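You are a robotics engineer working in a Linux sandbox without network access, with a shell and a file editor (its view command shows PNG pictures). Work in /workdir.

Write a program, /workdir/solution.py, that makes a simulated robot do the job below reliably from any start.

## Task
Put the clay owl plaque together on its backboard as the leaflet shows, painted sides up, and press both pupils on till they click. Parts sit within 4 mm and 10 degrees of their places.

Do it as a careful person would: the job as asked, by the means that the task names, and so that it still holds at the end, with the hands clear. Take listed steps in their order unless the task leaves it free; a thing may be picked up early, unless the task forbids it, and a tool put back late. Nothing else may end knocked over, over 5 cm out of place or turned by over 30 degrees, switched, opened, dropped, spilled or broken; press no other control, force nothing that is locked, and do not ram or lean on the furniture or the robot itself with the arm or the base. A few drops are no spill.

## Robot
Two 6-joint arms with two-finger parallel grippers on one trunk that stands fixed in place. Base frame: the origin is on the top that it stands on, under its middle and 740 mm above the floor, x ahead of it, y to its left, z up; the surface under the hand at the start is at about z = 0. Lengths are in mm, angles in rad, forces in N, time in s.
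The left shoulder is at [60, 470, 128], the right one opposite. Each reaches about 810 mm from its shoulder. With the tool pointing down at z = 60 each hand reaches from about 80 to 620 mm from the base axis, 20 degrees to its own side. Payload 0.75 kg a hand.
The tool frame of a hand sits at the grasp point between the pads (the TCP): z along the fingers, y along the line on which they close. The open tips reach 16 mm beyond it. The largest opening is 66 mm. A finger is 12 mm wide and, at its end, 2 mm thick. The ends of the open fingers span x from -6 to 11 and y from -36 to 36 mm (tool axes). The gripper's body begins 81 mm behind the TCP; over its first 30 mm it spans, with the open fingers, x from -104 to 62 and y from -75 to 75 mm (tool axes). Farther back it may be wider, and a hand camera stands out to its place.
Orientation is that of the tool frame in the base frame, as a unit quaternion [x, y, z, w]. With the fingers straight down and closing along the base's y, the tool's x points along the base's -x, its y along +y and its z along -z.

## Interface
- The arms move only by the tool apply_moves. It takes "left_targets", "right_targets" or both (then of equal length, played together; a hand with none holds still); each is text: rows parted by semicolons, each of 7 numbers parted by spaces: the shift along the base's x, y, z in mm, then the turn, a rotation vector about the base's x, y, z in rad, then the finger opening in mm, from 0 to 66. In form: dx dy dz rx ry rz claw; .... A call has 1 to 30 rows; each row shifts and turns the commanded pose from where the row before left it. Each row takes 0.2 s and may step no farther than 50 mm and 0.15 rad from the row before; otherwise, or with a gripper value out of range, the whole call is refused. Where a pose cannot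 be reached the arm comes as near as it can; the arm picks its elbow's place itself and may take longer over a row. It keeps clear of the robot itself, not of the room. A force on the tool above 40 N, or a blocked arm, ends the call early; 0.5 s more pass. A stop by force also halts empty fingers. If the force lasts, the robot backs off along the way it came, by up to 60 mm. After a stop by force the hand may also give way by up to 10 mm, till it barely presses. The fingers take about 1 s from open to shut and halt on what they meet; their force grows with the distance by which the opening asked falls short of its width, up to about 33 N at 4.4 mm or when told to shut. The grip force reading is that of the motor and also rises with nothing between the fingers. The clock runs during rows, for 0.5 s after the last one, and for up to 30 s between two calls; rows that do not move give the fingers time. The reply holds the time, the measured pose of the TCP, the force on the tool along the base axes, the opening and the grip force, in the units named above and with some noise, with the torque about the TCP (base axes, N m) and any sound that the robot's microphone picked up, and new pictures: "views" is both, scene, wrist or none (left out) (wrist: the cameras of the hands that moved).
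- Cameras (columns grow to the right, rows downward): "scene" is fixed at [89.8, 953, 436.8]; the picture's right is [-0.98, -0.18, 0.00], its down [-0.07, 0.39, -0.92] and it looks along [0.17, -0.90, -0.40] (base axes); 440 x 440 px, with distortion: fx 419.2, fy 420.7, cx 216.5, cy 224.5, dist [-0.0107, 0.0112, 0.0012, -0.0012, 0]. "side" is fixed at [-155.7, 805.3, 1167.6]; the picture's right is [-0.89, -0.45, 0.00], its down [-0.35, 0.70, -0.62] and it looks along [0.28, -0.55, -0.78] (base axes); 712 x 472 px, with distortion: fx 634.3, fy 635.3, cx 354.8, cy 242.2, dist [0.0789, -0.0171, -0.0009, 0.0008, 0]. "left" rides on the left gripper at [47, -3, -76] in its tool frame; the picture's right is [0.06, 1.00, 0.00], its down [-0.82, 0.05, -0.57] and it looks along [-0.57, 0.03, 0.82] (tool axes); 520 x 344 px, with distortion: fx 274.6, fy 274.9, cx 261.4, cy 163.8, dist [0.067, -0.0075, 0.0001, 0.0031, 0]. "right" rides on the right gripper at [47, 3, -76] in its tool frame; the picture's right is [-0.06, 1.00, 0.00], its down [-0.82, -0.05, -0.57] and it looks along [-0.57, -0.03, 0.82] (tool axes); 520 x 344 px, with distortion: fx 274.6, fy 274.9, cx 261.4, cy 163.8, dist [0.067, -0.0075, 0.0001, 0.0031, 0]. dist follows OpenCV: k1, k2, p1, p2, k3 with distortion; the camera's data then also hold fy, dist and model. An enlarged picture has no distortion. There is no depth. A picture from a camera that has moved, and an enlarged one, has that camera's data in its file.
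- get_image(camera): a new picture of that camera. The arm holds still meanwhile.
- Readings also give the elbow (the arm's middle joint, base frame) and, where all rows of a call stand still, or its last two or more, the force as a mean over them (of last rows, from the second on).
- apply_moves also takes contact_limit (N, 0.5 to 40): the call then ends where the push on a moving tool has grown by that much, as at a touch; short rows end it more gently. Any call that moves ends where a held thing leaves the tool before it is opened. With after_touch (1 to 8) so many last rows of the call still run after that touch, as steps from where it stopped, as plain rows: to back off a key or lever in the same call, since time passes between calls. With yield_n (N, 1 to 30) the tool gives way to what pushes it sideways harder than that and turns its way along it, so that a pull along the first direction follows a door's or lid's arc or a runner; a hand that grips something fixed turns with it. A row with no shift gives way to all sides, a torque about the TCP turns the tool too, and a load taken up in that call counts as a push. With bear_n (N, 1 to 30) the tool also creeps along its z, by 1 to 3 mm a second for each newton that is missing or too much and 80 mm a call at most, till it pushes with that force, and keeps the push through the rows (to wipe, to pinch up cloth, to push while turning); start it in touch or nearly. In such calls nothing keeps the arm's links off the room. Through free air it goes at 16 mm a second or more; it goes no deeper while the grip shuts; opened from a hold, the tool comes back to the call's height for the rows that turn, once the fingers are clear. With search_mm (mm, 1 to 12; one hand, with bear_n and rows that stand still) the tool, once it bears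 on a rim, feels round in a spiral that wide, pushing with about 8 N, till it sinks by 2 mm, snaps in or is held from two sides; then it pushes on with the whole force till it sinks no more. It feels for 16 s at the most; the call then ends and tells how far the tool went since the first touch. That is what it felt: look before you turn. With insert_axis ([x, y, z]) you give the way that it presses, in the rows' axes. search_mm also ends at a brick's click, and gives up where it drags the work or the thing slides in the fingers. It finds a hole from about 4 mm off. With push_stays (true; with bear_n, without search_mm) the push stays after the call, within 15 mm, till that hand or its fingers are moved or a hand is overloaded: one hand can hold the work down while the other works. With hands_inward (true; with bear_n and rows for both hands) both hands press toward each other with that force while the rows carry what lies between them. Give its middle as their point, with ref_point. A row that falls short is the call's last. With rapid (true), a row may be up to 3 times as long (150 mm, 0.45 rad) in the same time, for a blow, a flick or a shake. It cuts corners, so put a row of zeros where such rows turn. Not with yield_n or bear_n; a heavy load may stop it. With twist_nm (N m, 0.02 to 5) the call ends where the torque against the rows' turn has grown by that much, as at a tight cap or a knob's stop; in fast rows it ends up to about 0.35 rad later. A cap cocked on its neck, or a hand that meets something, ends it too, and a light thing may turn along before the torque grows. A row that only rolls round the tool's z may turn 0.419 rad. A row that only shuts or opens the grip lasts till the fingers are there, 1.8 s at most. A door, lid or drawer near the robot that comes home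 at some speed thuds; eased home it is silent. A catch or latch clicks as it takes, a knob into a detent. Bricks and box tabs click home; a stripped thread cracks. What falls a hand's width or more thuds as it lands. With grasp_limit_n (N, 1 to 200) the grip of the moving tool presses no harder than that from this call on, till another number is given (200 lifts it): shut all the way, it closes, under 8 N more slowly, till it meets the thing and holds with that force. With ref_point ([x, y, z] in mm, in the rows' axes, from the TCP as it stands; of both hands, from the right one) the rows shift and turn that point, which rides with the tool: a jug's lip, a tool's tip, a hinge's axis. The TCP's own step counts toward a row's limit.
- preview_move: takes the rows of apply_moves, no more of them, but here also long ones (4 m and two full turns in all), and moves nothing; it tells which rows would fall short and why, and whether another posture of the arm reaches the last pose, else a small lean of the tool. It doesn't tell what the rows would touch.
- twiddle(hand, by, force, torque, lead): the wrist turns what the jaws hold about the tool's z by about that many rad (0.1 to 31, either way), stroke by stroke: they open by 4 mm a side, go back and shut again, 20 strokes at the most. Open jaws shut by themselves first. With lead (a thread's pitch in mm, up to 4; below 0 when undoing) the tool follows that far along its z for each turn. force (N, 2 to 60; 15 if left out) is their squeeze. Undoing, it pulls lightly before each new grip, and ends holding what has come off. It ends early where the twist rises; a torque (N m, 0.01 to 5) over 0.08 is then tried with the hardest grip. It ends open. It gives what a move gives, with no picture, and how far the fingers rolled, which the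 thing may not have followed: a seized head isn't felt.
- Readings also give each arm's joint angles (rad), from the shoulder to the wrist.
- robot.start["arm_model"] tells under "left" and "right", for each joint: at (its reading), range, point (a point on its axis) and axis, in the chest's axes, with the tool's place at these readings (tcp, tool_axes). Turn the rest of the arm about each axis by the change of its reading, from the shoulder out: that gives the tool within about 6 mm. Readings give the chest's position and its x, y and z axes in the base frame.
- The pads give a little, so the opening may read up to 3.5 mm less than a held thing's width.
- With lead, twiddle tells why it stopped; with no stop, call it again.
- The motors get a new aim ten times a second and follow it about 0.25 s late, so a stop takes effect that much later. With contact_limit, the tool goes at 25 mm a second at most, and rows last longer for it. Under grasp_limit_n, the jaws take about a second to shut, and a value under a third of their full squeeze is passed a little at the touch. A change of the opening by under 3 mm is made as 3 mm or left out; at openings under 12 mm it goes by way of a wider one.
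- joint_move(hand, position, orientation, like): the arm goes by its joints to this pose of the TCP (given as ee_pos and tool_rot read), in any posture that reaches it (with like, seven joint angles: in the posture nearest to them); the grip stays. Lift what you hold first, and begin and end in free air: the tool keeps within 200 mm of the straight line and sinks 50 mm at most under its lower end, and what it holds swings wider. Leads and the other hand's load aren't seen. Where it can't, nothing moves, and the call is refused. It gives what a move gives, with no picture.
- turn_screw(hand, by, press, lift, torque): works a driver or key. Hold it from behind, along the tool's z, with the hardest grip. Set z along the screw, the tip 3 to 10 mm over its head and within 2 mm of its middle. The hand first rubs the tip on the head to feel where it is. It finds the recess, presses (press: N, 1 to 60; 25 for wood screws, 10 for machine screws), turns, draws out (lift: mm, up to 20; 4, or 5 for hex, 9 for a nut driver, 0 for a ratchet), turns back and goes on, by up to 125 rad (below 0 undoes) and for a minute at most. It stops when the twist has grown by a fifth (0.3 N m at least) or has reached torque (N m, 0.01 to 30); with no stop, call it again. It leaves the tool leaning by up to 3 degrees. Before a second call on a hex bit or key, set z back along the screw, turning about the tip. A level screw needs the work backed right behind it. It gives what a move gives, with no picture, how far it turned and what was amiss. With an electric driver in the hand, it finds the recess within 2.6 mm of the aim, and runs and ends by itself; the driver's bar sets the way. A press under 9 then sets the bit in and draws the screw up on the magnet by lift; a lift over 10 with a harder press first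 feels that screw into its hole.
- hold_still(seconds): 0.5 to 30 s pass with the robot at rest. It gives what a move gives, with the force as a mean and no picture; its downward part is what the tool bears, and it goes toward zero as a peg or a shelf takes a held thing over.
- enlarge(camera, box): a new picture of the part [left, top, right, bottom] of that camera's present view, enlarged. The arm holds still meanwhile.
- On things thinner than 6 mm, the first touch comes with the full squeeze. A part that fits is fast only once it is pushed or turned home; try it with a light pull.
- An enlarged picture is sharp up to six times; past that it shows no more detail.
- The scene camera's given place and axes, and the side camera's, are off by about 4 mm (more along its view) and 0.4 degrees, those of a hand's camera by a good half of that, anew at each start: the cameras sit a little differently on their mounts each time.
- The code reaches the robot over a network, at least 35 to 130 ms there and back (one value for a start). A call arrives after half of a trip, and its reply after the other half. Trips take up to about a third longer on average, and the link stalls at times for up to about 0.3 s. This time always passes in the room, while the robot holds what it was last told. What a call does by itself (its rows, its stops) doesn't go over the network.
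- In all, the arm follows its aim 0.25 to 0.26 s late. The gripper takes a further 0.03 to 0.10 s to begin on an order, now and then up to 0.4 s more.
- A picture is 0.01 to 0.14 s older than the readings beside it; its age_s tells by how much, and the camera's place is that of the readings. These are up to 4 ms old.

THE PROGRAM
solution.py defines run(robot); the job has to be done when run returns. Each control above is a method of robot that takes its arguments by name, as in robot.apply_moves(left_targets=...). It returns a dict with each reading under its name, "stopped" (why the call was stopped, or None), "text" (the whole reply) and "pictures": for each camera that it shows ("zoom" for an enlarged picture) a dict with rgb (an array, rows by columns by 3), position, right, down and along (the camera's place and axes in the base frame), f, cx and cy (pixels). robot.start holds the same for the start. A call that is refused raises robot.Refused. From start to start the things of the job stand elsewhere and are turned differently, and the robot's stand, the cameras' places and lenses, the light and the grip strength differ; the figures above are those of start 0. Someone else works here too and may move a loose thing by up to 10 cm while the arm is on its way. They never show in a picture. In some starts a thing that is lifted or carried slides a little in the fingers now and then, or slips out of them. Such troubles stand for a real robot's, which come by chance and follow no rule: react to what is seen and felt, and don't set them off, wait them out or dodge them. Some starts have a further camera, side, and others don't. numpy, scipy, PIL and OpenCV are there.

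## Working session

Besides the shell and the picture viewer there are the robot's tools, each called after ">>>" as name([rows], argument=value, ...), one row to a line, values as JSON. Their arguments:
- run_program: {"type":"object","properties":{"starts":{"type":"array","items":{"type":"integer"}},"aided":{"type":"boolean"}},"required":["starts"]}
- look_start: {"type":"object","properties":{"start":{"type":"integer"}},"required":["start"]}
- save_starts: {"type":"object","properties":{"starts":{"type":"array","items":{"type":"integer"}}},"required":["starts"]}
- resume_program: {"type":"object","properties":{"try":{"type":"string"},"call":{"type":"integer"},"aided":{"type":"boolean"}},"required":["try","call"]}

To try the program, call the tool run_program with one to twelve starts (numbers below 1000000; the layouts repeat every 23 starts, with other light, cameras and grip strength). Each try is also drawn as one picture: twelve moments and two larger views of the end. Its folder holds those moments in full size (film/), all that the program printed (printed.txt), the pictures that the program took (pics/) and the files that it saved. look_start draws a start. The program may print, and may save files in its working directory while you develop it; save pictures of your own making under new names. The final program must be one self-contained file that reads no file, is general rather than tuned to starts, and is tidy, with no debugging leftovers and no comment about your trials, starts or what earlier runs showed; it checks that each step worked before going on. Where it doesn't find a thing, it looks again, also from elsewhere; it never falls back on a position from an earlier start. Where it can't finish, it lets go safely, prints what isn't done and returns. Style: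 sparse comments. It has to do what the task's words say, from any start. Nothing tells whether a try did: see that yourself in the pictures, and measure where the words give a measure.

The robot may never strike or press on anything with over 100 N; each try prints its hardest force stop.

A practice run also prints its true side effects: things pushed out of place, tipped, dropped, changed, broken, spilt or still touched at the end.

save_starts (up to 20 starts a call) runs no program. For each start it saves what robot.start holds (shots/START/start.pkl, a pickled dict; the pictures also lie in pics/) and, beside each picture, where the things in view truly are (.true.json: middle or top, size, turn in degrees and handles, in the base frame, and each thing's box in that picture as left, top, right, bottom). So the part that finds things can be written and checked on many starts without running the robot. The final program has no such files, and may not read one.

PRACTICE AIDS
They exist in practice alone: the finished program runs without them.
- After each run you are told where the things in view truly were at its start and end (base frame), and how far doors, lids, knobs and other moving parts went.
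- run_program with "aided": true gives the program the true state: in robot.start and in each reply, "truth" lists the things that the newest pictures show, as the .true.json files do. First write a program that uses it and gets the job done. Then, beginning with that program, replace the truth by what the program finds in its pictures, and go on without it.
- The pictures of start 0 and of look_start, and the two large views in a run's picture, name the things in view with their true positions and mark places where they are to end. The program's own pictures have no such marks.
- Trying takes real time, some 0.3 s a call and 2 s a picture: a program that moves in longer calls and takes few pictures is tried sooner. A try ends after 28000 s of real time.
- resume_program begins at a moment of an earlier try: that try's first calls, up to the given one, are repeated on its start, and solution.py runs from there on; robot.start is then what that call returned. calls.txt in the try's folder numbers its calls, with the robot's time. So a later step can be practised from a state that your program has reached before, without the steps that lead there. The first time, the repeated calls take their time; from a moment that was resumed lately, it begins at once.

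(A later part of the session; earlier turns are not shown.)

```bash
cd /workdir && ls && wc -l src/* && cat build.py && cat src/a_geo.py src/b_model.py
```

```text
an1.py
an2.py
an3.py
an4.py
ba.pkl
ba.py
ba1.pkl
build.py
ds.py
ed.py
fb.py
lib.py
lk.py
mont.py
old
pics
plot.py
rp.py
runs
shapes0.py
shots
solution.py
src
start0
t1.py
t2.py
t3.py
t4.py
t5.py
t6.py
t7.py
t8.py
t9.py
tmp
tr.py
   88 src/a_geo.py
   51 src/b_model.py
  255 src/c_vision.py
   29 src/cam0.py
  177 src/d_shapes.py
   67 src/dev.py
  188 src/e_arm.py
  112 src/f_room.py
  172 src/g_find.py
  169 src/h_plan.py
  423 src/i_job.py
   27 src/k0.py
   37 src/kin.py
   19 src/pv.py
   20 src/t.py
   31 src/th.py
   10 src/x1.py
   20 src/x2.py
 1895 total
import sys,os,pickle,base64
parts=['a_geo','b_model','c_vision','d_shapes','e_arm','f_room','g_find','h_plan','i_job']
src=''.join(open(f'/workdir/src/{p}.py').read() for p in parts)
if __name__=='__main__':
    for extra in sys.argv[1:]:
        if ':' in extra:
            d,n=extra.split(':');src+='\nCK=%r\n'%base64.b85encode(pickle.load(open(f'runs/{d}/ck.pkl','rb'))[int(n)])
        else: src+='\n'+open(f'/workdir/src/{extra}.py').read()
    open('/workdir/solution.py','w').write(src)
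import collections
import copy
import functools
import itertools

import cv2
import numpy as np
from scipy.ndimage import gaussian_filter1d
from scipy.spatial import ConvexHull
from scipy.spatial.transform import Rotation

PI = np.pi
DEG = PI / 180
UP = np.array([0.0, 0.0, 1.0])
norm = np.linalg.norm


# ---------------------------------------------------------------- poses

def rot(vector):
    return cv2.Rodrigues(np.asarray(vector, float))[0]


def rotvec(R):
    return Rotation.from_matrix(R[:3, :3]).as_rotvec()


def rot_z(a):
    c, s = np.cos(a), np.sin(a)
    return np.array([[c, -s, 0], [s, c, 0], [0, 0, 1.0]])


def rot_y(a):
    c, s = np.cos(a), np.sin(a)
    return np.array([[c, 0, s], [0, 1.0, 0], [-s, 0, c]])


def pose(p=(0, 0, 0), R=np.eye(3)):
    T = np.eye(4)
    T[:3, :3], T[:3, 3] = R, p
    return T


def flat(x, y, yaw=0.0, z=0.0):
    return pose((x, y, z), rot_z(yaw))


def inv(T):
    return pose(-T[:3, :3].T @ T[:3, 3], T[:3, :3].T)


def apply(T, points):
    return np.asarray(points, float) @ T[:3, :3].T + T[:3, 3]


def nudged(T, step):
    """T shifted by step[:3] and turned about its own origin by step[3:], in the outer axes."""
    return pose(T[:3, 3] + step[:3], rot(step[3:]) @ T[:3, :3])


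def between(A, B):
    return np.r_[B[:3, 3] - A[:3, 3], rotvec(B[:3, :3] @ A[:3, :3].T)]


def raised(T, dz):
    return pose(dz * UP) @ T


def yaw_of(T):
    return np.arctan2(T[1, 0] - T[0, 1], T[0, 0] + T[1, 1])


def lean_of(T):
    return np.arccos(np.clip(T[2, 2], -1, 1))


def wrap(a):
    return (a + PI) % (2 * PI) - PI


def unit(v):
    return v / np.maximum(norm(v, axis=-1, keepdims=True), 1e-9)


def spread(shift, height, lean, yaw):
    """Standard deviations of a pose, from mm and degrees."""
    return np.array([shift, shift, height, lean * DEG, lean * DEG, yaw * DEG])


# ---------------------------------------------------------------- models

class Model:
    """A rigid thing made of convex parts: (corners, colour, brightness of the side faces)."""

    def __init__(self, parts, step=1.0, cut=-np.inf):
        self.parts, samples, first = [], [], 0
        for corners, colour, shade in parts:
            hull = ConvexHull(corners)
            middle = (corners.min(0) + corners.max(0)) / 2
            planes = np.unique(hull.equations.round(6), axis=0)
            self.parts.append((planes, middle, norm(corners - middle, axis=1).max(), np.array(colour, float), shade))
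            normals = hull.equations[:, :3]
            for f, k in zip(*np.nonzero(hull.neighbors > np.arange(len(normals))[:, None])):
                g = hull.neighbors[f, k]
                a, b = np.delete(hull.simplices[f], k)
                if normals[f] @ normals[g] < 0.99999 and corners[[a, b], 2].max() > cut:
                    n = max(1, round(norm(corners[a] - corners[b]) / step))
                    samples += [(first + a, first + b, (i + 0.5) / n, *normals[f], *normals[g]) for i in range(n)]
            first += len(corners)
        samples = np.array(samples)
        self.corners = np.vstack([p[0] for p in parts])
        self.ends, self.along = samples[:, :2].astype(int), samples[:, 2:3]
        a, b = self.corners[self.ends.T]
        self.points, self.tangents = a + self.along * (b - a), unit(b - a)
        self.faces = samples[:, 3:6], samples[:, 6:9]
        self.sharp = np.sum(self.faces[0] * self.faces[1], 1) < 0.5
        self.middle = (self.corners.min(0) + self.corners.max(0)) / 2
        self.radius = norm(self.corners - self.middle, axis=1).max()
        self.convex = [p[0] for p in parts]


def rim(x, y, r, z, n=None):
    n = n or (1 if r == 0 else 8 if r < 1.2 else 16 if r < 4.3 else 32)
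    a = np.arange(n) * 2 * PI / n
    return np.c_[x + r * np.cos(a), y + r * np.sin(a), np.full(n, float(z))]


def slab(circles, colour, top=10.0, bottom=0.0, shade=0.5, n=None):
    """The upright prism round some circles (x, y, radius)."""
    return np.vstack([rim(*c, z, n) for c in circles for z in (bottom, top)]), colour, shade


def both_sides(circles):
    return [(s * x, y, r) for x, y, r in circles for s in ((1, -1) if x else (1,))]


def mirrored(parts):
    return [(corners * (-1, 1, 1), colour, shade) for corners, colour, shade in parts]
```

```bash
cd /workdir && cat src/c_vision.py src/d_shapes.py
```

```text
# ---------------------------------------------------------------- seeing

def tone(rgb):
    """Colour as brightness (at half weight) and two hues; a camera's gain and cast only shift these."""
    r, g, b = np.moveaxis(np.log(np.asarray(rgb, np.float32) + 8), -1, 0)
    return np.stack([(r + 2 * g + b) / 8, r - g, 0.7 * (b - g)], -1)


def lookup(image, uv):
    uv = np.asarray(uv, np.float32)
    grid = uv.reshape(len(uv), -1, 2)
    values = cv2.remap(image, grid[..., 0], grid[..., 1], cv2.INTER_LINEAR, borderMode=cv2.BORDER_REPLICATE)
    return values.reshape(uv.shape[:-1] + image.shape[2:])


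class Picture:
    """T is the camera's pose in the room, lens its pose on the tool."""

    def __init__(self, data):
        self.rgb = np.asarray(data["rgb"], np.float32)
        self.size = np.array(self.rgb.shape[1::-1])
        self.f = np.array([data["f"], data.get("fy", data["f"])], float)
        self.centre = np.array([data["cx"], data["cy"]], float)
        self.dist = np.array(data.get("dist", [0] * 5), float)
        u, _, v = np.linalg.svd(np.array([data["right"], data["down"], data["along"]], float).T)
        self.T, self.lens = pose(data["position"], u @ v), np.eye(4)
        self.tones = tone(cv2.GaussianBlur(self.rgb, (0, 0), 0.7))

    def pixels(self, local):
        xy = np.clip(local[..., :2] / np.maximum(local[..., 2:], 1e-3), -1.6, 1.6)
        x, y = xy[..., 0], xy[..., 1]
        r2 = x * x + y * y
        k1, k2, p1, p2, _ = self.dist
        g = 1 + r2 * (k1 + r2 * k2)
        bent = np.stack([x * g + 2 * p1 * x * y + p2 * (r2 + 2 * x * x),
                         y * g + p1 * (r2 + 2 * y * y) + 2 * p2 * x * y], -1)
        return bent * self.f + self.centre

    def rays(self, uv):
        d = np.concatenate([(uv - self.centre) / self.f, np.ones(uv.shape[:-1] + (1,))], -1)
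        for _ in range(4):
            d[..., :2] -= 0.92 * (self.pixels(d) - uv) / self.f
        return unit(d)

    def holds(self, uv, margin=0):
        return np.all((uv >= margin) & (uv <= self.size - 1 - margin), -1)

    def cover(self, bodies):
        """The pixels that these bodies take up."""
        mask = np.zeros(self.size[::-1], np.uint8)
        for body in bodies:
            for corners in body.model.convex:
                X = apply(body.local(self), corners)
                if X[:, 2].min() > 1:
                    uv = X[:, :2] / X[:, 2:] * self.f + self.centre if body.carried else self.pixels(X)
                    cv2.fillConvexPoly(mask, cv2.convexHull(uv.round().astype(np.int32)), 1)
        return mask


class Body:
    """A model at a pose, in the tool's frame if carried.

    A fit moves it by its own spread and, through its basis, with the unknowns that all bodies share.
    """

    def __init__(self, model, T, own=None, basis=None, carried=False, measured=True):
        self.model, self.T, self.own, self.basis = model, T, own, basis
        self.carried, self.measured = carried, measured
        self.edges, self.support = 0, 0.0

    def local(self, picture):
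        return inv(picture.lens if self.carried else picture.T) @ self.T

    def seen(self, support=0.6, edges=25):
        return self.support >= support and self.edges >= edges


def cast(bodies, picture, rays):
    """Distance, body index (-1 for the table) and colour of what the camera's rays meet first."""
    down = rays @ picture.T[2, :3]
    depth = np.where(down < -1e-3, -picture.T[2, 3] / np.minimum(down, -1e-3), 1e6) + 20
    owner = np.full(len(rays), -1)
    colour = np.tile(np.array(TABLE, float), (len(rays), 1))

    def near(directions, middle, radius):
        distance = norm(middle)
        if distance <= radius:
            return np.arange(len(directions))
        return np.nonzero(directions @ middle > np.sqrt(distance ** 2 - radius ** 2))[0]

    for index, body in enumerate(bodies):
        L = body.local(picture)
        some = near(rays, apply(L, body.model.middle), body.model.radius)
        if not len(some):
            continue
        origin, directions = inv(L)[:3, 3], rays[some] @ L[:3, :3]
        for planes, middle, radius, paint, shade in body.model.parts:
            few = near(directions, middle - origin, radius)
            if not len(few):
                continue
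            slope = directions[few] @ planes[:, :3].T + 1e-12
            t = -(planes[:, :3] @ origin + planes[:, 3]) / slope
            entering = np.where(slope < 0, t, -1e9)
            enter, leave = entering.max(1), np.where(slope > 0, t, 1e9).min(1)
            hit = (enter < leave) & (enter > 0) & (enter < depth[some[few]] - 1e-3)
            ids = some[few[hit]]
            depth[ids], owner[ids] = enter[hit], index
            colour[ids] = paint * np.where(planes[entering[hit].argmax(1), 2:3] > 0.7, 1.0, shade)
    return depth, owner, colour


class Edges:
    """The bodies' edges that a picture should show, and where it does show them."""

    def __init__(self, picture, bodies):
        self.picture, self.bodies = picture, bodies
        rows = [np.zeros((0, 7))]
        for index, body in enumerate(bodies):
            if body.measured:
                m, L = body.model, body.local(picture)
                sight = inv(L)[:3, 3] - m.points
                front = [np.sum(sight * n, 1) > 0 for n in m.faces]
                ids = np.nonzero((front[0] != front[1]) | (front[0] & m.sharp))[0]
                X = apply(L, m.points[ids])
                uv = picture.pixels(X)
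                tangent = picture.pixels(X + 0.1 * m.tangents[ids] @ L[:3, :3].T) - uv
                good = np.nonzero(picture.holds(uv, 5) & (X[:, 2] > 20) & (norm(tangent, axis=1) > 0.02))[0]
                cell = max(2.5, norm(tangent[good], axis=1).sum() / 60)
                good = good[np.unique((uv[good] // cell) @ (1, 4096), return_index=True)[1]]
                rows.append(np.c_[np.full(len(good), index), ids[good], uv[good],
                                  unit(tangent[good]) @ [[0, 1], [-1, 0]], norm(X[good], axis=1)])
        rows = np.vstack(rows)
        offsets = np.array([-2.6, -0.6, 0, 0.6, 2.6, 0, 0]) + np.outer(7 * picture.f[0] / rows[:, 6], [0] * 5 + [-1, 1])
        rays = picture.rays(rows[:, None, 2:4] + offsets[..., None] * rows[:, None, 4:6])
        depth, owner, colour = cast(bodies, picture, rays.reshape(-1, 3))
        depth, owner, colour = depth.reshape(-1, 7), owner.reshape(-1, 7), colour.reshape(-1, 7, 3)
        level = np.c_[depth, rows[:, 6]] * (rays @ picture.T[2, :3])[:, [0, 1, 2, 3, 4, 5, 6, 2]]
        fixed = np.array([not b.carried for b in bodies] + [False])
        for near, far in (([0, 1], 5), ([3, 4], 6)):
            crevice = fixed[owner[:, far]] & (level[:, near].mean(1) < level[:, [far, 7]].min(1) - 3)
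            colour[np.ix_(crevice, near)] *= 0.35
        owner, shades = owner[:, :5], tone(colour)
        contrast = shades[:, 3] - shades[:, 1]
        blind = np.array([not b.measured for b in bodies] + [False])
        keep = ((depth[:, 2] > rows[:, 6] - 0.4) & (norm(contrast, axis=1) > 0.09) & ~blind[owner].any(1)
                & (norm(shades[:, [0, 4]] - shades[:, [1, 3]], axis=2).max(1) < 0.04)
                & (owner[:, [1, 3]] == rows[:, :1]).any(1))
        rows = rows[keep]
        self.body, self.sample = rows[:, :2].astype(int).T
        self.uv, self.normal, self.contrast = rows[:, 2:4], rows[:, 4:6], contrast[keep]
        self.points = np.array([bodies[b].model.points[s] for b, s in zip(self.body, self.sample)]).reshape(-1, 3)
        self.target, self.found = self.uv.copy(), np.zeros(len(rows), bool)
        self.shadowed = ~fixed[self.body]  # in the hand's shadow either side may be the brighter
        self.strong = norm(self.contrast * (1 - np.outer(self.shadowed, (0.5, 0, 0))), axis=1) > 0.2

    def response(self, ids, uv):
        across = 1.6 * self.normal[ids, None]
        step = lookup(self.picture.tones, uv + across) - lookup(self.picture.tones, uv - across)
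        contrast = self.contrast[ids, None]
        along = np.sum(step * contrast, -1) / np.sum(contrast ** 2, -1)
        size = norm(step, axis=-1)
        along *= np.clip(along * norm(contrast, axis=-1) / (size + 0.01), 0, 1) ** 2
        return np.maximum(along, self.shadowed[ids, None] * 0.5 * np.tanh(size / 0.15))

    def best_shift(self, ids, reach):
        """The shift in the picture that lays these edges best on the picture's."""
        if len(ids) < 10:
            return np.zeros(2)
        ids = ids[::len(ids) // 300 + 1]
        steps = np.arange(-reach, reach + 0.1, 2.0)
        shifts = np.stack(np.meshgrid(steps, steps), -1).reshape(-1, 2)
        score = np.clip(self.response(ids, self.uv[ids, None] + shifts), 0, 0.7).mean(0)
        score = cv2.GaussianBlur(score.reshape(len(steps), -1), (0, 0), 0.8).ravel()
        return shifts[np.argmax(score * (1 - 0.1 * np.sum(shifts ** 2, 1) / reach ** 2))]

    def search(self, reach, shift):
        if not len(self.uv):
            return
        ids = np.arange(len(self.uv))
        steps = np.arange(-reach - 0.5, reach + 0.6, 0.5)
        start, normal = (self.uv + shift)[:, None], self.normal[:, None]
        sideways = [k * normal @ [[0, 1], [-1, 0]] for k in (-1, 0, 1)]
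        r = gaussian_filter1d(sum(self.response(ids, start + steps[:, None] * normal + s) for s in sideways) / 3, 1, 1)
        peak = (r[:, 1:-1] >= r[:, :-2]) & (r[:, 1:-1] > r[:, 2:]) & (r[:, 1:-1] > 0.22)
        score = peak * np.minimum(r[:, 1:-1], 0.8) * np.exp(-0.7 * (steps[1:-1] / reach) ** 2)
        start = start + steps[1 + score.argmax(1), None, None] * normal
        fine = np.arange(-3.5, 3.6, 0.5)
        line = sum(lookup(self.picture.rgb, start + fine[:, None] * normal + s) for s in sideways)
        weights = (line[:, 11] - line[:, 3]) / (line[:, 11] + line[:, 3] + 60)
        slope = gaussian_filter1d(np.sum(line * weights[:, None], -1), 1.4, 1, order=1, mode="nearest")
        k = 4 + slope[:, 4:11].argmax(1)
        a, b, c = (slope[ids, k + j] for j in (-1, 0, 1))
        offset = fine[k] + 0.25 * (a - c) / np.minimum(a - 2 * b + c, -1e-6)
        offset += 0.37 * np.clip(self.contrast[:, 0], -0.5, 0.5)  # the brighter side bleeds over
        self.found = (score.max(1) > 0) & (b >= a) & (b >= c)
        self.target = start[:, 0] + np.clip(offset, -2, 2)[:, None] * self.normal

    def misfit(self):
        """Distances in pixels from the found edges, their gradients and the points, in the camera's frame."""
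        frames = np.array([b.local(self.picture) for b in self.bodies])[self.body]
        X = np.einsum("nij,nj->ni", frames[:, :3, :3], self.points) + frames[:, :3, 3]
        gradient = self.normal * self.picture.f / X[:, 2:]
        gradient = np.c_[gradient, -np.sum(gradient * X[:, :2], 1) / X[:, 2]]
        return np.sum((self.picture.pixels(X) - self.target) * self.normal, 1), gradient, X


def fit(picture, eye, bodies, doubt, reaches=(6, 3, 2.5), sweep=0):
    """Moves the eye (the tool that bears the camera) and the bodies till their edges lie on the picture's.

    doubt is the covariance of the shared unknowns; their correction and new covariance are returned.
    """
    n, private = len(doubt), [b for b in bodies if b.own is not None]
    prior = np.diag(np.concatenate([np.ones(n)] + [b.own ** -2.0 for b in private]))
    prior[:n, :n] = np.linalg.inv(doubt)
    first, moves = {}, {}
    for b in [eye] + bodies:
        first[b], moves[b] = b.T, np.zeros((6, len(prior)))
        if b.basis is not None:
            moves[b][:, :n] = b.basis
    for i, b in enumerate(private):
        moves[b][:, n + 6 * i:n + 6 * i + 6] = np.eye(6)
    x = np.zeros(len(prior))
    picture.T = eye.T @ picture.lens
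    for reach in reaches:
        edges = Edges(picture, bodies)
        shift = np.zeros((len(edges.uv), 2))
        if sweep:
            group = np.array([i if b.basis is None else -1 for i, b in enumerate(bodies)])[edges.body]
            for g in np.unique(group):
                shift[group == g] = edges.best_shift(np.nonzero(group == g)[0], sweep)
        edges.search(reach, shift)
        for width in ([sweep] if sweep else []) + [reach / k for k in (1, 2, 3, 4, 5)]:
            r, gradient, X = edges.misfit()
            J = np.zeros((len(r), len(x)))
            for index in np.unique(edges.body):
                body, ids = bodies[index], edges.body == index
                camera = picture.lens if body.carried else picture.T
                g, P = gradient[ids] @ camera[:3, :3].T, apply(camera, X[ids])
                for b, sign in ((body, 1),) if body.carried else ((body, 1), (eye, -1)):
                    J[ids] += sign * np.c_[g, np.cross(P - b.T[:3, 3], g)] @ moves[b]
            crowd = 1 + np.bincount(edges.body)[edges.body] / 100
            weight = edges.found / (1 + (r / width) ** 2) ** 2 / max(0.6, width) ** 2 / crowd
            H = prior + J.T @ (J * weight[:, None])
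            x -= np.linalg.solve(H, prior @ x + J.T @ (weight * r))
            for b in first:
                b.T = nudged(first[b], moves[b] @ x)
            picture.T = eye.T @ picture.lens
        sweep = 0
    close = edges.found & (abs(edges.misfit()[0]) < 1.0)
    for index, b in enumerate(bodies):
        clear = (edges.body == index) & (close | edges.strong)
        b.edges = clear.sum()
        b.support = close[clear].sum() / max(b.edges, 1)
    return x[:n], np.linalg.inv(H)[:n, :n]


# ---------------------------------------------------------------- the plaque and the fingers

TABLE, WOOD, BLACK = (92, 108, 90), (140, 122, 97), (35, 35, 35)


def peg(x, y, foot, top, r=3.0):
    rims = ((r, foot + 0.02), (r, top - 2.2), (0.53 * r, top))
    return np.vstack([rim(x, y, radius, z, 16) for radius, z in rims]), WOOD, 0.62


def holes(points, colour, r=3.58):
    return [slab([(x, y, r)], np.array(colour) / 4 + 4, 10.02, 8, 1.0, 16) for x, y in points]


def oval(x, y, yaw, length, width, colour, top=10.0):
    outline = apply(flat(x, y, yaw), rim(0, 0, 1, 0, 20) * (length, width, 0))
    return np.vstack([outline, outline + top * UP]), colour, 0.5


class Kind:
    """A shape with its origin between its holes. A grip is (x, y, line of closing, width[, extra cost])."""

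    def __init__(self, name, parts, sockets=(), grips=(), round_=False):
        self.name, self.model, self.grips, self.round = name, Model(parts), grips, round_
        self.sockets = np.array([(x, y, 0.0) for x, y in sockets])
        self.colour, self.top = parts[0][1], parts[0][0][:, 2].max()
        self.outlines = [c[:, :2] for c, colour, _ in parts if np.array_equal(colour, self.colour)]
        self.centre = (np.vstack(self.outlines).min(0) + np.vstack(self.outlines).max(0)) / 2
        self.span = norm(np.vstack(self.outlines) - self.centre, axis=1).max()
        self.area = self.stencil(0.0, 1.0).sum()
        self.pressed = self.centre

    def stencil(self, yaw, cell):
        half = int((self.span + 8) / cell) + 1
        mask = np.zeros((8 * half + 4, 8 * half + 4), np.uint8)
        for outline in self.outlines:
            points = (outline - self.centre) @ rot_z(yaw)[:2, :2].T * 4 / cell + 4 * half + 1.5
            cv2.fillConvexPoly(mask, cv2.convexHull(points.round().astype(np.int32)), 1)
        return cv2.resize(mask.astype(np.float32), None, fx=0.25, fy=0.25, interpolation=cv2.INTER_AREA)


PAIR, EYES = [(0, 9.5), (0, -9.5)], [(24, 0), (-24, 0)]


def wing(size, side, length, colour, grip):
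    tips = [(13.13, 6.85 - length), (-0.06, 12.59 - length), (-13.25, 19.84 - length)]
    y = tips[2][1]
    outline = np.vstack([rim(0, 1.42, 20.1, 0)[8:17, :2], rim(17.81, 19.35, 2.17, 0)[:5, :2], [(19.98, y), (-20.1, y)]])
    parts = [slab([(*p, 0) for p in outline], colour)]
    parts += [slab([(*tip, 6.85), (tip[0], y + 2, 6.85)], colour) for tip in tips] + holes(PAIR, colour)
    grips = [(0, at, 0, 40, abs(at - grip) / 5) for at in (grip, 2, grip - 15) if at > y + 3]
    return Kind(f"{size} {side} wing", parts if side == "left" else mirrored(parts), PAIR, grips)


def breast(size, length, colour, grip):
    y = 12.63 - length
    parts = [slab(both_sides([(25.83, 19.32, 2.21), (28.04, y, 0)]), colour)]
    parts += [slab([(*tip, 9.62)], colour) for tip in ((18.42, y), (-18.42, y), (0, y - 3))]
    grips = [(0, grip, 0, 56)] + ([(0, (21.5 - length) / 2, PI / 2, 21.5 + length)] if length < 35 else [])
    return Kind(f"{size} breast piece", parts + holes(PAIR, colour), PAIR, grips)


def head(colour=(88, 56, 44)):
    ear = [slab([(64.8, 39.28, 2.62), (37.85, 27.96, 0), (60.5, -11.8, 0)], colour)]
    parts = [slab(both_sides([(39.28, -7.35, 22.9), (49.85, 27.96, 0)]), colour)] + ear + mirrored(ear)
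    return Kind("head", parts + holes(EYES, colour), EYES, [(x, -1.1, PI / 2, 58.2) for x in (-24, -16, 16, 24)])


def face(colour=(185, 172, 150)):
    parts = [slab([(*eye, 25.03)], colour, n=48) for eye in EYES]
    parts += [slab(both_sides([(0, -30.06, 2.24), (11.85, -16.04, 0), (0, 9.57, 2.24)]), colour)]
    parts += holes(EYES, colour) + [peg(0, y, 10, 19, 2.53) for y in (-12, -22)]
    return Kind("face", parts, EYES, [(x, 0, a * DEG, 50) for x, _ in EYES for a in (75, 90, 105)])


def branch(colour=(100, 78, 62), leaf=(62, 115, 55)):
    spine = [(-77.8, 1.9, 13.07), (-39.7, -1.07, 13.07), (30.7, 0, 13.07), (78, 2.95, 13.05)]
    sockets = [(58, 0), (-58, 0)]
    parts = [slab(spine[i:i + 2], colour) for i in range(3)]
    parts += [oval(-71.5, 17.75, 2.13, 13.1, 6.5, leaf, 9.8), oval(73.9, 20.06, 0.94, 13.1, 6.5, leaf, 9.8)]
    parts += holes(sockets, colour, 3.45) + [peg(x, 3.8, 10, 19, 2.53) for x in (-23.5, -11.5, 11.5, 23.5)]
    return Kind("branch", parts, sockets, [(0, -0.47, PI / 2 + 0.015, 26.1)])


def foot(colour=(165, 112, 35)):
    sockets = [(6, 0), (-6, 0)]
    parts = [slab(both_sides([(8.4, 2.4, 4.14), (12.54, -4.95, 0)]), colour)]
    parts += [oval(x, -7.03, PI / 2, 9.05, 4.48, colour) for x in (-8.2, 0, 8.2)]
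    return Kind("foot", parts + holes(sockets, colour, 2.97), sockets, [(0, -2.5, 0, 25.2), (0, -4.77, PI / 2, 22.6, 6)])


def beak(colour=(170, 88, 35)):
    corners = both_sides([(0, 15.3, 1.69), (6.31, 5, 1.69), (4.5, -5, 1.69), (0, -11.8, 1.69)])
    return Kind("beak", [slab(corners, colour, 13, n=16)], [(0, 5), (0, -5)], [(0, 4, 0, 16), (0, 1.75, PI / 2, 30.5, 15)])


def ring(colour=(185, 155, 40)):
    parts = [slab([(0, 0, 14.92)], colour)] + holes([(0, 0)], colour)
    return Kind("eye ring", parts, [(0, 0)], [(0, 0, 0, 29.8)], True)


def pupil(colour=(30, 30, 29)):
    dome = np.vstack([rim(0, 0, r, z, 32) for r, z in ((8.5, 0), (8.5, 8), (7.8, 9.45), (5.3, 11.3), (2.5, 12.5))])
    return Kind("pupil", [(dome, colour, 1.0)], [(0, 0)], [(0, 0, 0, 17)], True)


BODY_Y, EYE_Y, BRANCH_Y, DECK = 23.74, 79.29, -102.74, 13.1


def backboard(colour=(120, 142, 152)):
    parts = [slab(both_sides([(70.87, y, 25.63) for y in (105.87, -105.87)]), colour, DECK, -30, n=16)]
    parts += [peg(x, BODY_Y + y, DECK, 43) for x in (-52, 0, 52) for _, y in PAIR]
    parts += [peg(x, EYE_Y, DECK, 51) for x, _ in EYES] + [peg(x, BRANCH_Y, DECK, 23.5) for x in (58, -58)]
    return Kind("backboard", parts)


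class Seat:
    """Where a piece belongs on the board, how high the pegs for it stand, and which other piece bears them."""

    def __init__(self, kind, x, y, layer, tips, host=None):
        self.kind, self.T, self.tips, self.host = kind, flat(x, y, 0, DECK + 10 * layer), tips, host
        self.piece = None


def leaflet_steps():
    def layer(n, size, wing_size, breast_size):
        return [Seat(wing(size, "left", *wing_size), -52, BODY_Y, n, 43),
                Seat(wing(size, "right", *wing_size), 52, BODY_Y, n, 43),
                Seat(breast(size, *breast_size), 0, BODY_Y, n, 43)]

    feet, rings, pupils = foot(), ring(), pupil()
    perch, mask = Seat(branch(), 0, BRANCH_Y, 0, 23.5), Seat(face(), 0, EYE_Y, 1, 51)
    return [layer(0, "long", (88.25, (88, 58, 46), -22), (107.07, (180, 145, 88), -28)),
            [perch, Seat(head(), 0, EYE_Y, 0, 51)],
            layer(1, "medium", (58.23, (130, 74, 48), -12), (69.15, (195, 172, 125), -15)),
            [Seat(feet, x, BRANCH_Y + 3.8, 1, DECK + 19, perch) for x in (-17.5, 17.5)] + [mask],
            layer(2, "short", (30.3, (175, 110, 50), -4.5), (31.06, (195, 186, 168), -3)),
            [Seat(beak(), 0, EYE_Y - 17, 2, DECK + 29, mask)] + [Seat(rings, x, EYE_Y, 2, 51) for x, _ in EYES],
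            [Seat(pupils, x, EYE_Y, 3, 51) for x, _ in EYES]]


TIP = np.array([4.35, 0, 16.0])


def blade(z, margin=0.0):
    """The corners of a cut through the finger on the +y side, at no opening."""
    k = (16 - z) / 25.06
    corners = np.array([(-0.69, -0.15), (9.38, -0.15), (9.38, 1.15), (-0.69, 1.15)])
    corners += k * np.array([(-8.56, 2.27), (5.32, 2.95), (4.94, 11.32), (-8.56, 11.32)])
    return np.c_[corners + margin * np.array([(-1, -1), (1, -1), (1, 1), (-1, 1)]), np.full(4, z + margin)]


def finger_models():
    knuckle = [(25 + x, y, z - 51) for x, z, _ in rim(0, 0, 7, 0, 12) for y in (6, 26)]
    knuckle += [(x, y, -70) for x in (-10, 20) for y in (5, 28)]
    root = [(x, y, -72) for x in (-26, 10) for y in (5, 26)]
    parts = [(np.vstack([blade(16, 0.4), blade(-40, 0.4), root]), BLACK, 1.0), (np.array(knuckle), BLACK, 1.0)]
    return [Model([(c * (1, side, 1), *look) for c, *look in parts], 50) for side in (1, -1)]


def fingertips(opening):
    corners = np.vstack([blade(16), blade(-9)]) + (0, opening / 2, 0)
    return Model([(corners * (1, side, 1), BLACK, 1.0) for side in (1, -1)], 0.5, cut=-9)


@functools.cache
def hand_points(opening):
    """Points on the fingers and on the gripper's body, in the tool's frame."""
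    cuts = [blade(z) for z in (*range(16, 3, -1), *range(2, -30, -3), -36, -45)]
    side = np.array([a + t * (b - a) for c in cuts for a, b in (c[:2], c[2:]) for t in np.linspace(0, 1, 7)])
    side[:, 1] += opening / 2
    body = [(x, y, z) for x in np.linspace(-104, 62, 7) for y in np.linspace(-75, 75, 5) for z in (-81, -111)
            if x > -60 or abs(y) < 40]
    body += [(x, y, z) for x in (-140, -110, 55) for y in (-35, 0, 35) for z in (-110, -145, -185)]
    return np.vstack([side, side * (1, -1, 1)]), np.array(body, float)
```

```bash
cd /workdir && cat src/e_arm.py src/f_room.py
```

```text
# ---------------------------------------------------------------- the arms

UPPER, BEND, FORE, WRIST = 305.9, 0.1974, 300.0, 199.7
LIMITS = np.array([[-2.9, -1.7, 0.62, -2.9, 0.3, -2.9], [2.9, 1.12, 3.0, 2.9, 2.1, 2.9]])
DOWN = pose(R=np.diag([-1.0, 1, -1]))
WIDE = 66.0

# The robot keeps these balls (x, y, z, radius) round its hands off these posts (x, y, radius, height) of its stand.
BALLS = np.array([(-77, 0, -107, 46), (24, 0, -86, 46)]
                 + [ball for s in (1, -1) for ball in ((-2, 57 * s, -90, 42), (1, 37 * s, -34, 42))])
POSTS = np.array([(0, 0, 31, 65), (-13, 0, 0, 400)]
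                 + [(60, y, *size) for y in (470, -470) for size in ((97, 73), (9, 220))])


def aimed(x, y, z, heading, tilt=0.0):
    """The tool pointing down, its camera looking toward heading and its fingers leaning that way by tilt."""
    return flat(x, y, heading, z) @ pose(R=rot_y(-tilt)) @ DOWN


def heading_of(T):
    return np.arctan2(-T[0, 1], T[1, 1])


def blend(A, B, t, turn=0.0):
    """The pose at the share t of the way from A to B, turning about the vertical by turn."""
    rest = rotvec(rot_z(-turn) @ B[:3, :3] @ A[:3, :3].T)
    return pose(A[:3, 3] + t * (B[:3, 3] - A[:3, 3]), rot_z(t * turn) @ rot(t * rest) @ A[:3, :3])


class Halted(Exception):
    """A move was cut short."""


class Arm:
    """One arm. It learns how far its readings are off (errors) and how far its joints trail their aim (lag)."""

    def __init__(self, robot, side):
        self.robot, self.side = robot, side
        self.sign = 1 if side == "left" else -1
        self.shoulder = np.array([60, 470 * self.sign, 128.0])
        self.errors, self.lag = np.zeros(9), np.zeros(6)
        self.play = np.array([-0.025, 0.0])  # the shoulder's lag as it lifts and as it lowers
        self.slack = 0.0  # where the first joint's aim stands within its play
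        self.claw, self.held, self.heard, self.free_push = WIDE, None, "", 5.0
        self.note(robot.start)
        self.aim, self.synced = self.reading, False
        self.lens = inv(self.reading) @ Picture(robot.start["pictures"][side]).T
        self.table_tone, self.last_look, self.calibrated = None, self.q, False

    def forward(self, q):
        base = rot_z(q[0])
        fore = base @ rot_y(q[1] + q[2])
        R = fore @ rot_z(q[3]) @ rot_y(q[4]) @ rot_z(q[5])
        return pose(self.shoulder + UPPER * (base @ rot_y(q[1] + BEND))[:, 2] + FORE * fore[:, 2] + WRIST * R[:, 2], R)

    def joints(self, T):
        w = T[:3, 3] - WRIST * T[:3, 2] - self.shoulder
        d, base, lean = norm(w), np.arctan2(w[1], w[0]), np.arctan2(np.hypot(w[0], w[1]), w[2])
        upper = lean - np.arccos(min(1, (UPPER ** 2 + d * d - FORE ** 2) / (2 * UPPER * d)))
        fore = lean + np.arccos(np.clip((FORE ** 2 + d * d - UPPER ** 2) / (2 * FORE * d), -1, 1))
        M = (rot_z(base) @ rot_y(fore)).T @ T[:3, :3]
        return np.array([base, upper - BEND, fore - upper + BEND, np.arctan2(M[1, 2], M[0, 2]),
                         np.arccos(np.clip(M[2, 2], -1, 1)), np.arctan2(M[2, 1], -M[2, 0])])

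    def jacobian(self):
        T = self.forward(self.q)
        return np.array([between(T, self.forward(self.q + step)) for step in np.eye(6) * 1e-5]).T * 1e5

    @property
    def tool(self):
        return pose(self.errors[6:]) @ self.forward(self.q + self.errors[:6])

    def needed(self, T):
        """The joint readings at which the tool is truly at T."""
        return self.joints(pose(-self.errors[6:]) @ T) - self.errors[:6]

    def leeway(self, q):
        """How far the hand is from the robot's own stand."""
        middles = apply(self.forward(q), BALLS[:, :3])[:, None]
        beside, above = norm(middles[..., :2] - POSTS[:, :2], axis=2) - POSTS[:, 2], middles[..., 2] - POSTS[:, 3]
        return (np.hypot(np.maximum(beside, 0), np.maximum(above, 0)) - BALLS[:, 3:]).min()

    def strain(self, T, wall):
        """How far the arm would be past its limits, in its stand, or with its elbow in the wall on the right."""
        q = self.needed(T)
        elbow = self.shoulder[1] + (rot_z(q[0]) @ rot_y(q[1]) @ (-20, 0, 300))[1] - 25 * abs(np.cos(q[0]))
        return (np.maximum(0, np.maximum(LIMITS[0] - q, q - LIMITS[1])).sum()
                + (max(0, 2 - self.leeway(q)) + max(0, wall + 3 - elbow)) / 300)

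    def note(self, reply):
        turn = Rotation.from_quat(reply[self.side + "_tool_rot"]).as_matrix()
        self.reading = pose(reply[self.side + "_ee_pos"], turn)
        self.q, self.opening = self.joints(self.reading), reply[self.side + "_grip_width"]
        self.push = reply.get(self.side + "_mean force", reply[self.side + "_contact_force"])[2]
        self.reply, self.heard = reply, self.heard + reply["text"]

    def picture(self):
        self.send([self.aim], views="wrist")
        picture = Picture(self.reply["pictures"][self.side])
        picture.lens, picture.T = self.lens, self.tool @ self.lens
        return picture

    def send(self, aims, **options):
        rows = []
        for aim in aims:
            step = between(self.aim, aim)
            n = int(max(norm(step[:3]) / 48, norm(step[3:]) / 0.148)) + 1
            rows += [" ".join(f"{v:.6f}" for v in (*step / n, self.claw))] * n
            self.aim = aim
        for i in range(0, len(rows), 30):
            reply = self.robot.apply_moves(**{self.side + "_targets": ";".join(rows[i:i + 30])}, **options)
            self.note(reply)
            if reply["stopped"] or "out of reach" in reply["text"]:
                self.aim, self.synced = self.reading, False
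                raise Halted(reply["stopped"] or "out of reach")

    def sync(self):
        """Sets the aim to a known pose; only in free air."""
        if not self.synced:
            aim = self.forward(self.q + self.lag + np.eye(6)[1] * self.play.mean())
            try:
                self.note(self.robot.joint_move(hand=self.side, position=aim[:3, 3].tolist(),
                                                orientation=Rotation.from_matrix(aim[:3, :3]).as_quat().tolist()))
                self.aim, self.synced = aim, True
            except self.robot.Refused:
                pass

    def grip(self, opening):
        self.claw = float(np.clip(opening, 0, WIDE))
        self.send([self.aim] * 2)

    def leg(self, A, B, pace=32.0):
        """Poses from A to B, one a row, turning the way that the last joint can."""
        change = self.needed(B) - self.needed(A)
        turn = change[0] - change[5] + wrap(heading_of(B) - heading_of(A) - change[0] + change[5])
        lean = norm(rotvec(rot_z(-turn) @ B[:3, :3] @ A[:3, :3].T))
        n = int(max(norm(B[:3, 3] - A[:3, 3]) / pace, np.hypot(turn, lean) / 0.125)) + 3
        speeds = np.minimum(np.minimum(np.arange(1, n + 1), np.arange(n, 0, -1)), 3)
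        return [blend(A, B, t, turn) for t in np.cumsum(speeds) / speeds.sum()]

    def follow(self, start, poses, lead):
        """Aims the joints by lead ahead of the poses, the shoulder across its play wherever it turns back."""
        angle, aims, run, before, twist = start[1], [], 0.0, self.q[0], self.joints(self.aim)[0]
        for T in poses:
            goal = self.needed(T)
            change = goal[1] - angle
            if abs(change) > 0.003:
                lead[1] = max(lead[1], self.play[1]) if change > 0 else min(lead[1], self.play[0])
                angle, run = goal[1], change + run * (change * run > 0)
            aims.append(self.forward(goal + lead))
        self.send(aims + aims[-1:] * 2)
        self.slack = np.clip(self.slack + self.joints(self.aim)[0] - twist - self.q[0] + before, -0.002, 0.002)
        return run

    def learn(self, run, sunk):
        lag = self.joints(self.aim) - self.q
        if sunk > 4:
            self.free_push = self.push
        if abs(run) > 0.008:
            self.play[int(run > 0)] += 0.6 * np.clip(lag[1] - self.play[int(run > 0)], -0.02, 0.02)
            self.play[int(run < 0)] = self.play[int(run > 0)] - np.sign(run) * max(np.diff(self.play)[0], 0.015)
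        self.lag += 0.25 * (np.clip(lag, -0.03, 0.03) - self.lag) * (1, 0, 1, 1, 1, 1)

    def glide(self, poses):
        lead = self.lag + np.eye(6)[1] * np.clip(self.joints(self.aim)[1] - self.q[1], *self.play)
        self.learn(self.follow(self.q, poses, lead), poses[-min(4, len(poses))][2, 3] - poses[-1][2, 3])

    def nudge(self, step):
        """Moves the aim by as much as moves the tool by this step."""
        n, start = int(norm(step[:3]) / 6) + 1, self.tool
        poses = [nudged(start, step * (i + 1) / n) for i in range(n)]
        lead, swing = self.joints(self.aim) - self.q, self.needed(poses[-1])[0] - self.q[0]
        lead[0] += 0.002 * np.sign(swing) * (abs(swing) > 0.0008) - self.slack
        self.follow(self.q, poses, lead)

    def wipe(self, way, force):
        """Bears on what is under the fingertips and takes them along a way."""
        n = int(norm(way) / 5) + 1
        self.send([self.aim] * 8 + [pose(way * (i + 1) / n) @ self.aim for i in range(n)], bear_n=force)
        self.aim, self.synced = self.reading, False

    def steer(self, target):
        """One correcting move in free air; what is within the joints' scatter is left."""
        miss, angle, height = between(self.tool, target), self.q[1], self.tool[2, 3]
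        self.nudge(miss - np.clip(miss, -spread(0.1, 0.1, 0.25, 0.1), spread(0.1, 0.1, 0.25, 0.1)))
        self.learn(self.q[1] - angle, height - self.tool[2, 3])


# ---------------------------------------------------------------- what stands where

CELL = 1.5
GRID = np.stack(np.meshgrid(np.arange(0, 800, CELL), np.arange(-700, 620, CELL), indexing="ij"), -1)
ARM_DOUBT = np.r_[np.array([0.7, 0.7, 0.7, 3, 3, 3]) * DEG, 3, 3, 3]
ON_TABLE, ON_PEGS, FREE = spread(8, 0.1, 0.1, 6), spread(0.4, 0.2, 0.3, 1), spread(4, 4, 6, 6)
FINGERS = finger_models()


class Piece(Body):
    def __init__(self, kind, T, own=ON_TABLE):
        super().__init__(kind.model, T, own)
        self.kind = kind

    @property
    def place(self):
        return apply(self.T, (*self.kind.centre, 0))[:2]


class Bench:
    """The arms' errors and the places of the board and the pieces, all refined by every picture."""

    def __init__(self, robot):
        self.arms = [Arm(robot, "left"), Arm(robot, "right")]
        self.doubt = np.diag(np.r_[ARM_DOUBT, ARM_DOUBT, 1, 1, 1] ** 2)
        self.board, self.loose, self.mounted = None, [], []

    @property
    def plaque(self):
        return [self.board] + self.mounted if self.board else []

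    def hand(self, arm):
        half = (arm.opening + 1.5 * bool(arm.held)) / 2
        fingers = [Body(model, pose((0, side * half, 0)), carried=True, measured=False)
                   for model, side in zip(FINGERS, (1, -1))]
        return fingers + ([arm.held] if arm.held else [])

    def calibrate(self, arm, picture):
        """Finds how the camera truly sits over the open fingers."""
        tips = Body(fingertips(arm.opening), np.eye(4), spread(3, 3, 0.3, 0.3), carried=True)
        fit(picture, Body(None, arm.tool), [tips], np.eye(1), (8, 4, 2.5, 2), 16)
        if tips.seen(0.75):
            arm.lens = picture.lens = inv(tips.T) @ arm.lens
            arm.calibrated = True
        picture.T = arm.tool @ arm.lens

    def loosen_board(self, shift, degrees):
        self.doubt[18:, 18:] += np.diag([shift, shift, degrees * DEG]) ** 2

    def eye(self, arm):
        basis, first = np.zeros((6, 21)), 9 * self.arms.index(arm)
        basis[:, first:first + 9] = np.c_[arm.jacobian(), np.eye(6, 3)]
        return Body(None, arm.tool, basis=basis)

    def with_board(self, point):
        return np.c_[np.zeros((6, 18)), np.eye(6, 2), np.r_[np.cross(UP, point - self.board.T[:3, 3]), UP]]

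    def blur(self, arm, picture):
        """By how many pixels the board's expected place in a picture is in doubt."""
        eye, point = self.eye(arm), picture.T[:3, 3] + picture.T[:3, 2] * picture.T[2, 3] / -picture.T[2, 2]
        moves = eye.basis[:3] + np.cross(eye.basis[3:].T, point - eye.T[:3, 3]).T - self.with_board(point)[:3]
        return np.sqrt(np.trace(moves @ self.doubt @ moves.T)) * picture.f[0] / norm(point - picture.T[:3, 3])

    def trial(self, arm, picture, bodies, slack=0.0):
        """Fits copies of the bodies, searching slack pixels farther than the doubt calls for."""
        copies = [copy.copy(b) for b in bodies]
        for body, original in zip(copies, bodies):
            if original in self.plaque:
                body.basis = self.with_board(body.T[:3, 3])
        picture.T = arm.tool @ arm.lens
        sweep = 2 * round(min(1.3 * self.blur(arm, picture) + slack / 2 + 2, 22))
        reaches = [r for r in (14, 8) if r < sweep / 2] + [5, 3, 2.5]
        step, doubt = fit(picture, self.eye(arm), copies, self.doubt, reaches, sweep)
        return dict(zip(bodies, copies)), step, doubt

    def accept(self, arm, picture, fitted, step, doubt):
        self.doubt = doubt
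        for i, each in enumerate(self.arms):
            each.errors = each.errors + step[9 * i:9 * i + 9]
        picture.T = arm.tool @ arm.lens
        for body, result in fitted.items():
            body.edges, body.support = result.edges, result.support
            if result.seen(0.5, 15) or body is self.board:
                body.T = result.T
            elif result.basis is not None:
                body.T = nudged(body.T, result.basis @ step)

    def drift(self, arm):
        """The errors change a little with the posture."""
        share = 0.012 + 0.06 * min(1, norm((arm.q - arm.last_look)[:5]))
        i = np.arange(9) + 9 * self.arms.index(arm)
        self.doubt[i, i] += (share * np.r_[np.array([1, 1, 1, 2, 2, 2]) * DEG, 12, 12, 12]) ** 2
        arm.last_look = arm.q

    def update(self, arm, picture, slack=0.0):
        """Refines everything from a picture; returns the things that it fails to show where they should be."""
        bodies, missing = self.plaque + self.loose + self.hand(arm), []
        for _ in range(2):
            fitted, step, doubt = self.trial(arm, picture, bodies, slack)
            absent = [b for b in bodies if fitted[b].edges >= 25 and fitted[b].support < 0.4]
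            if self.board in absent:
                absent = list(set(absent + self.mounted))
            if not absent:
                break
            missing += absent
            bodies = [b for b in bodies if b not in absent]
        self.accept(arm, picture, fitted, step, doubt)
        for body in missing:
            body.support = 0.0
        return missing
```

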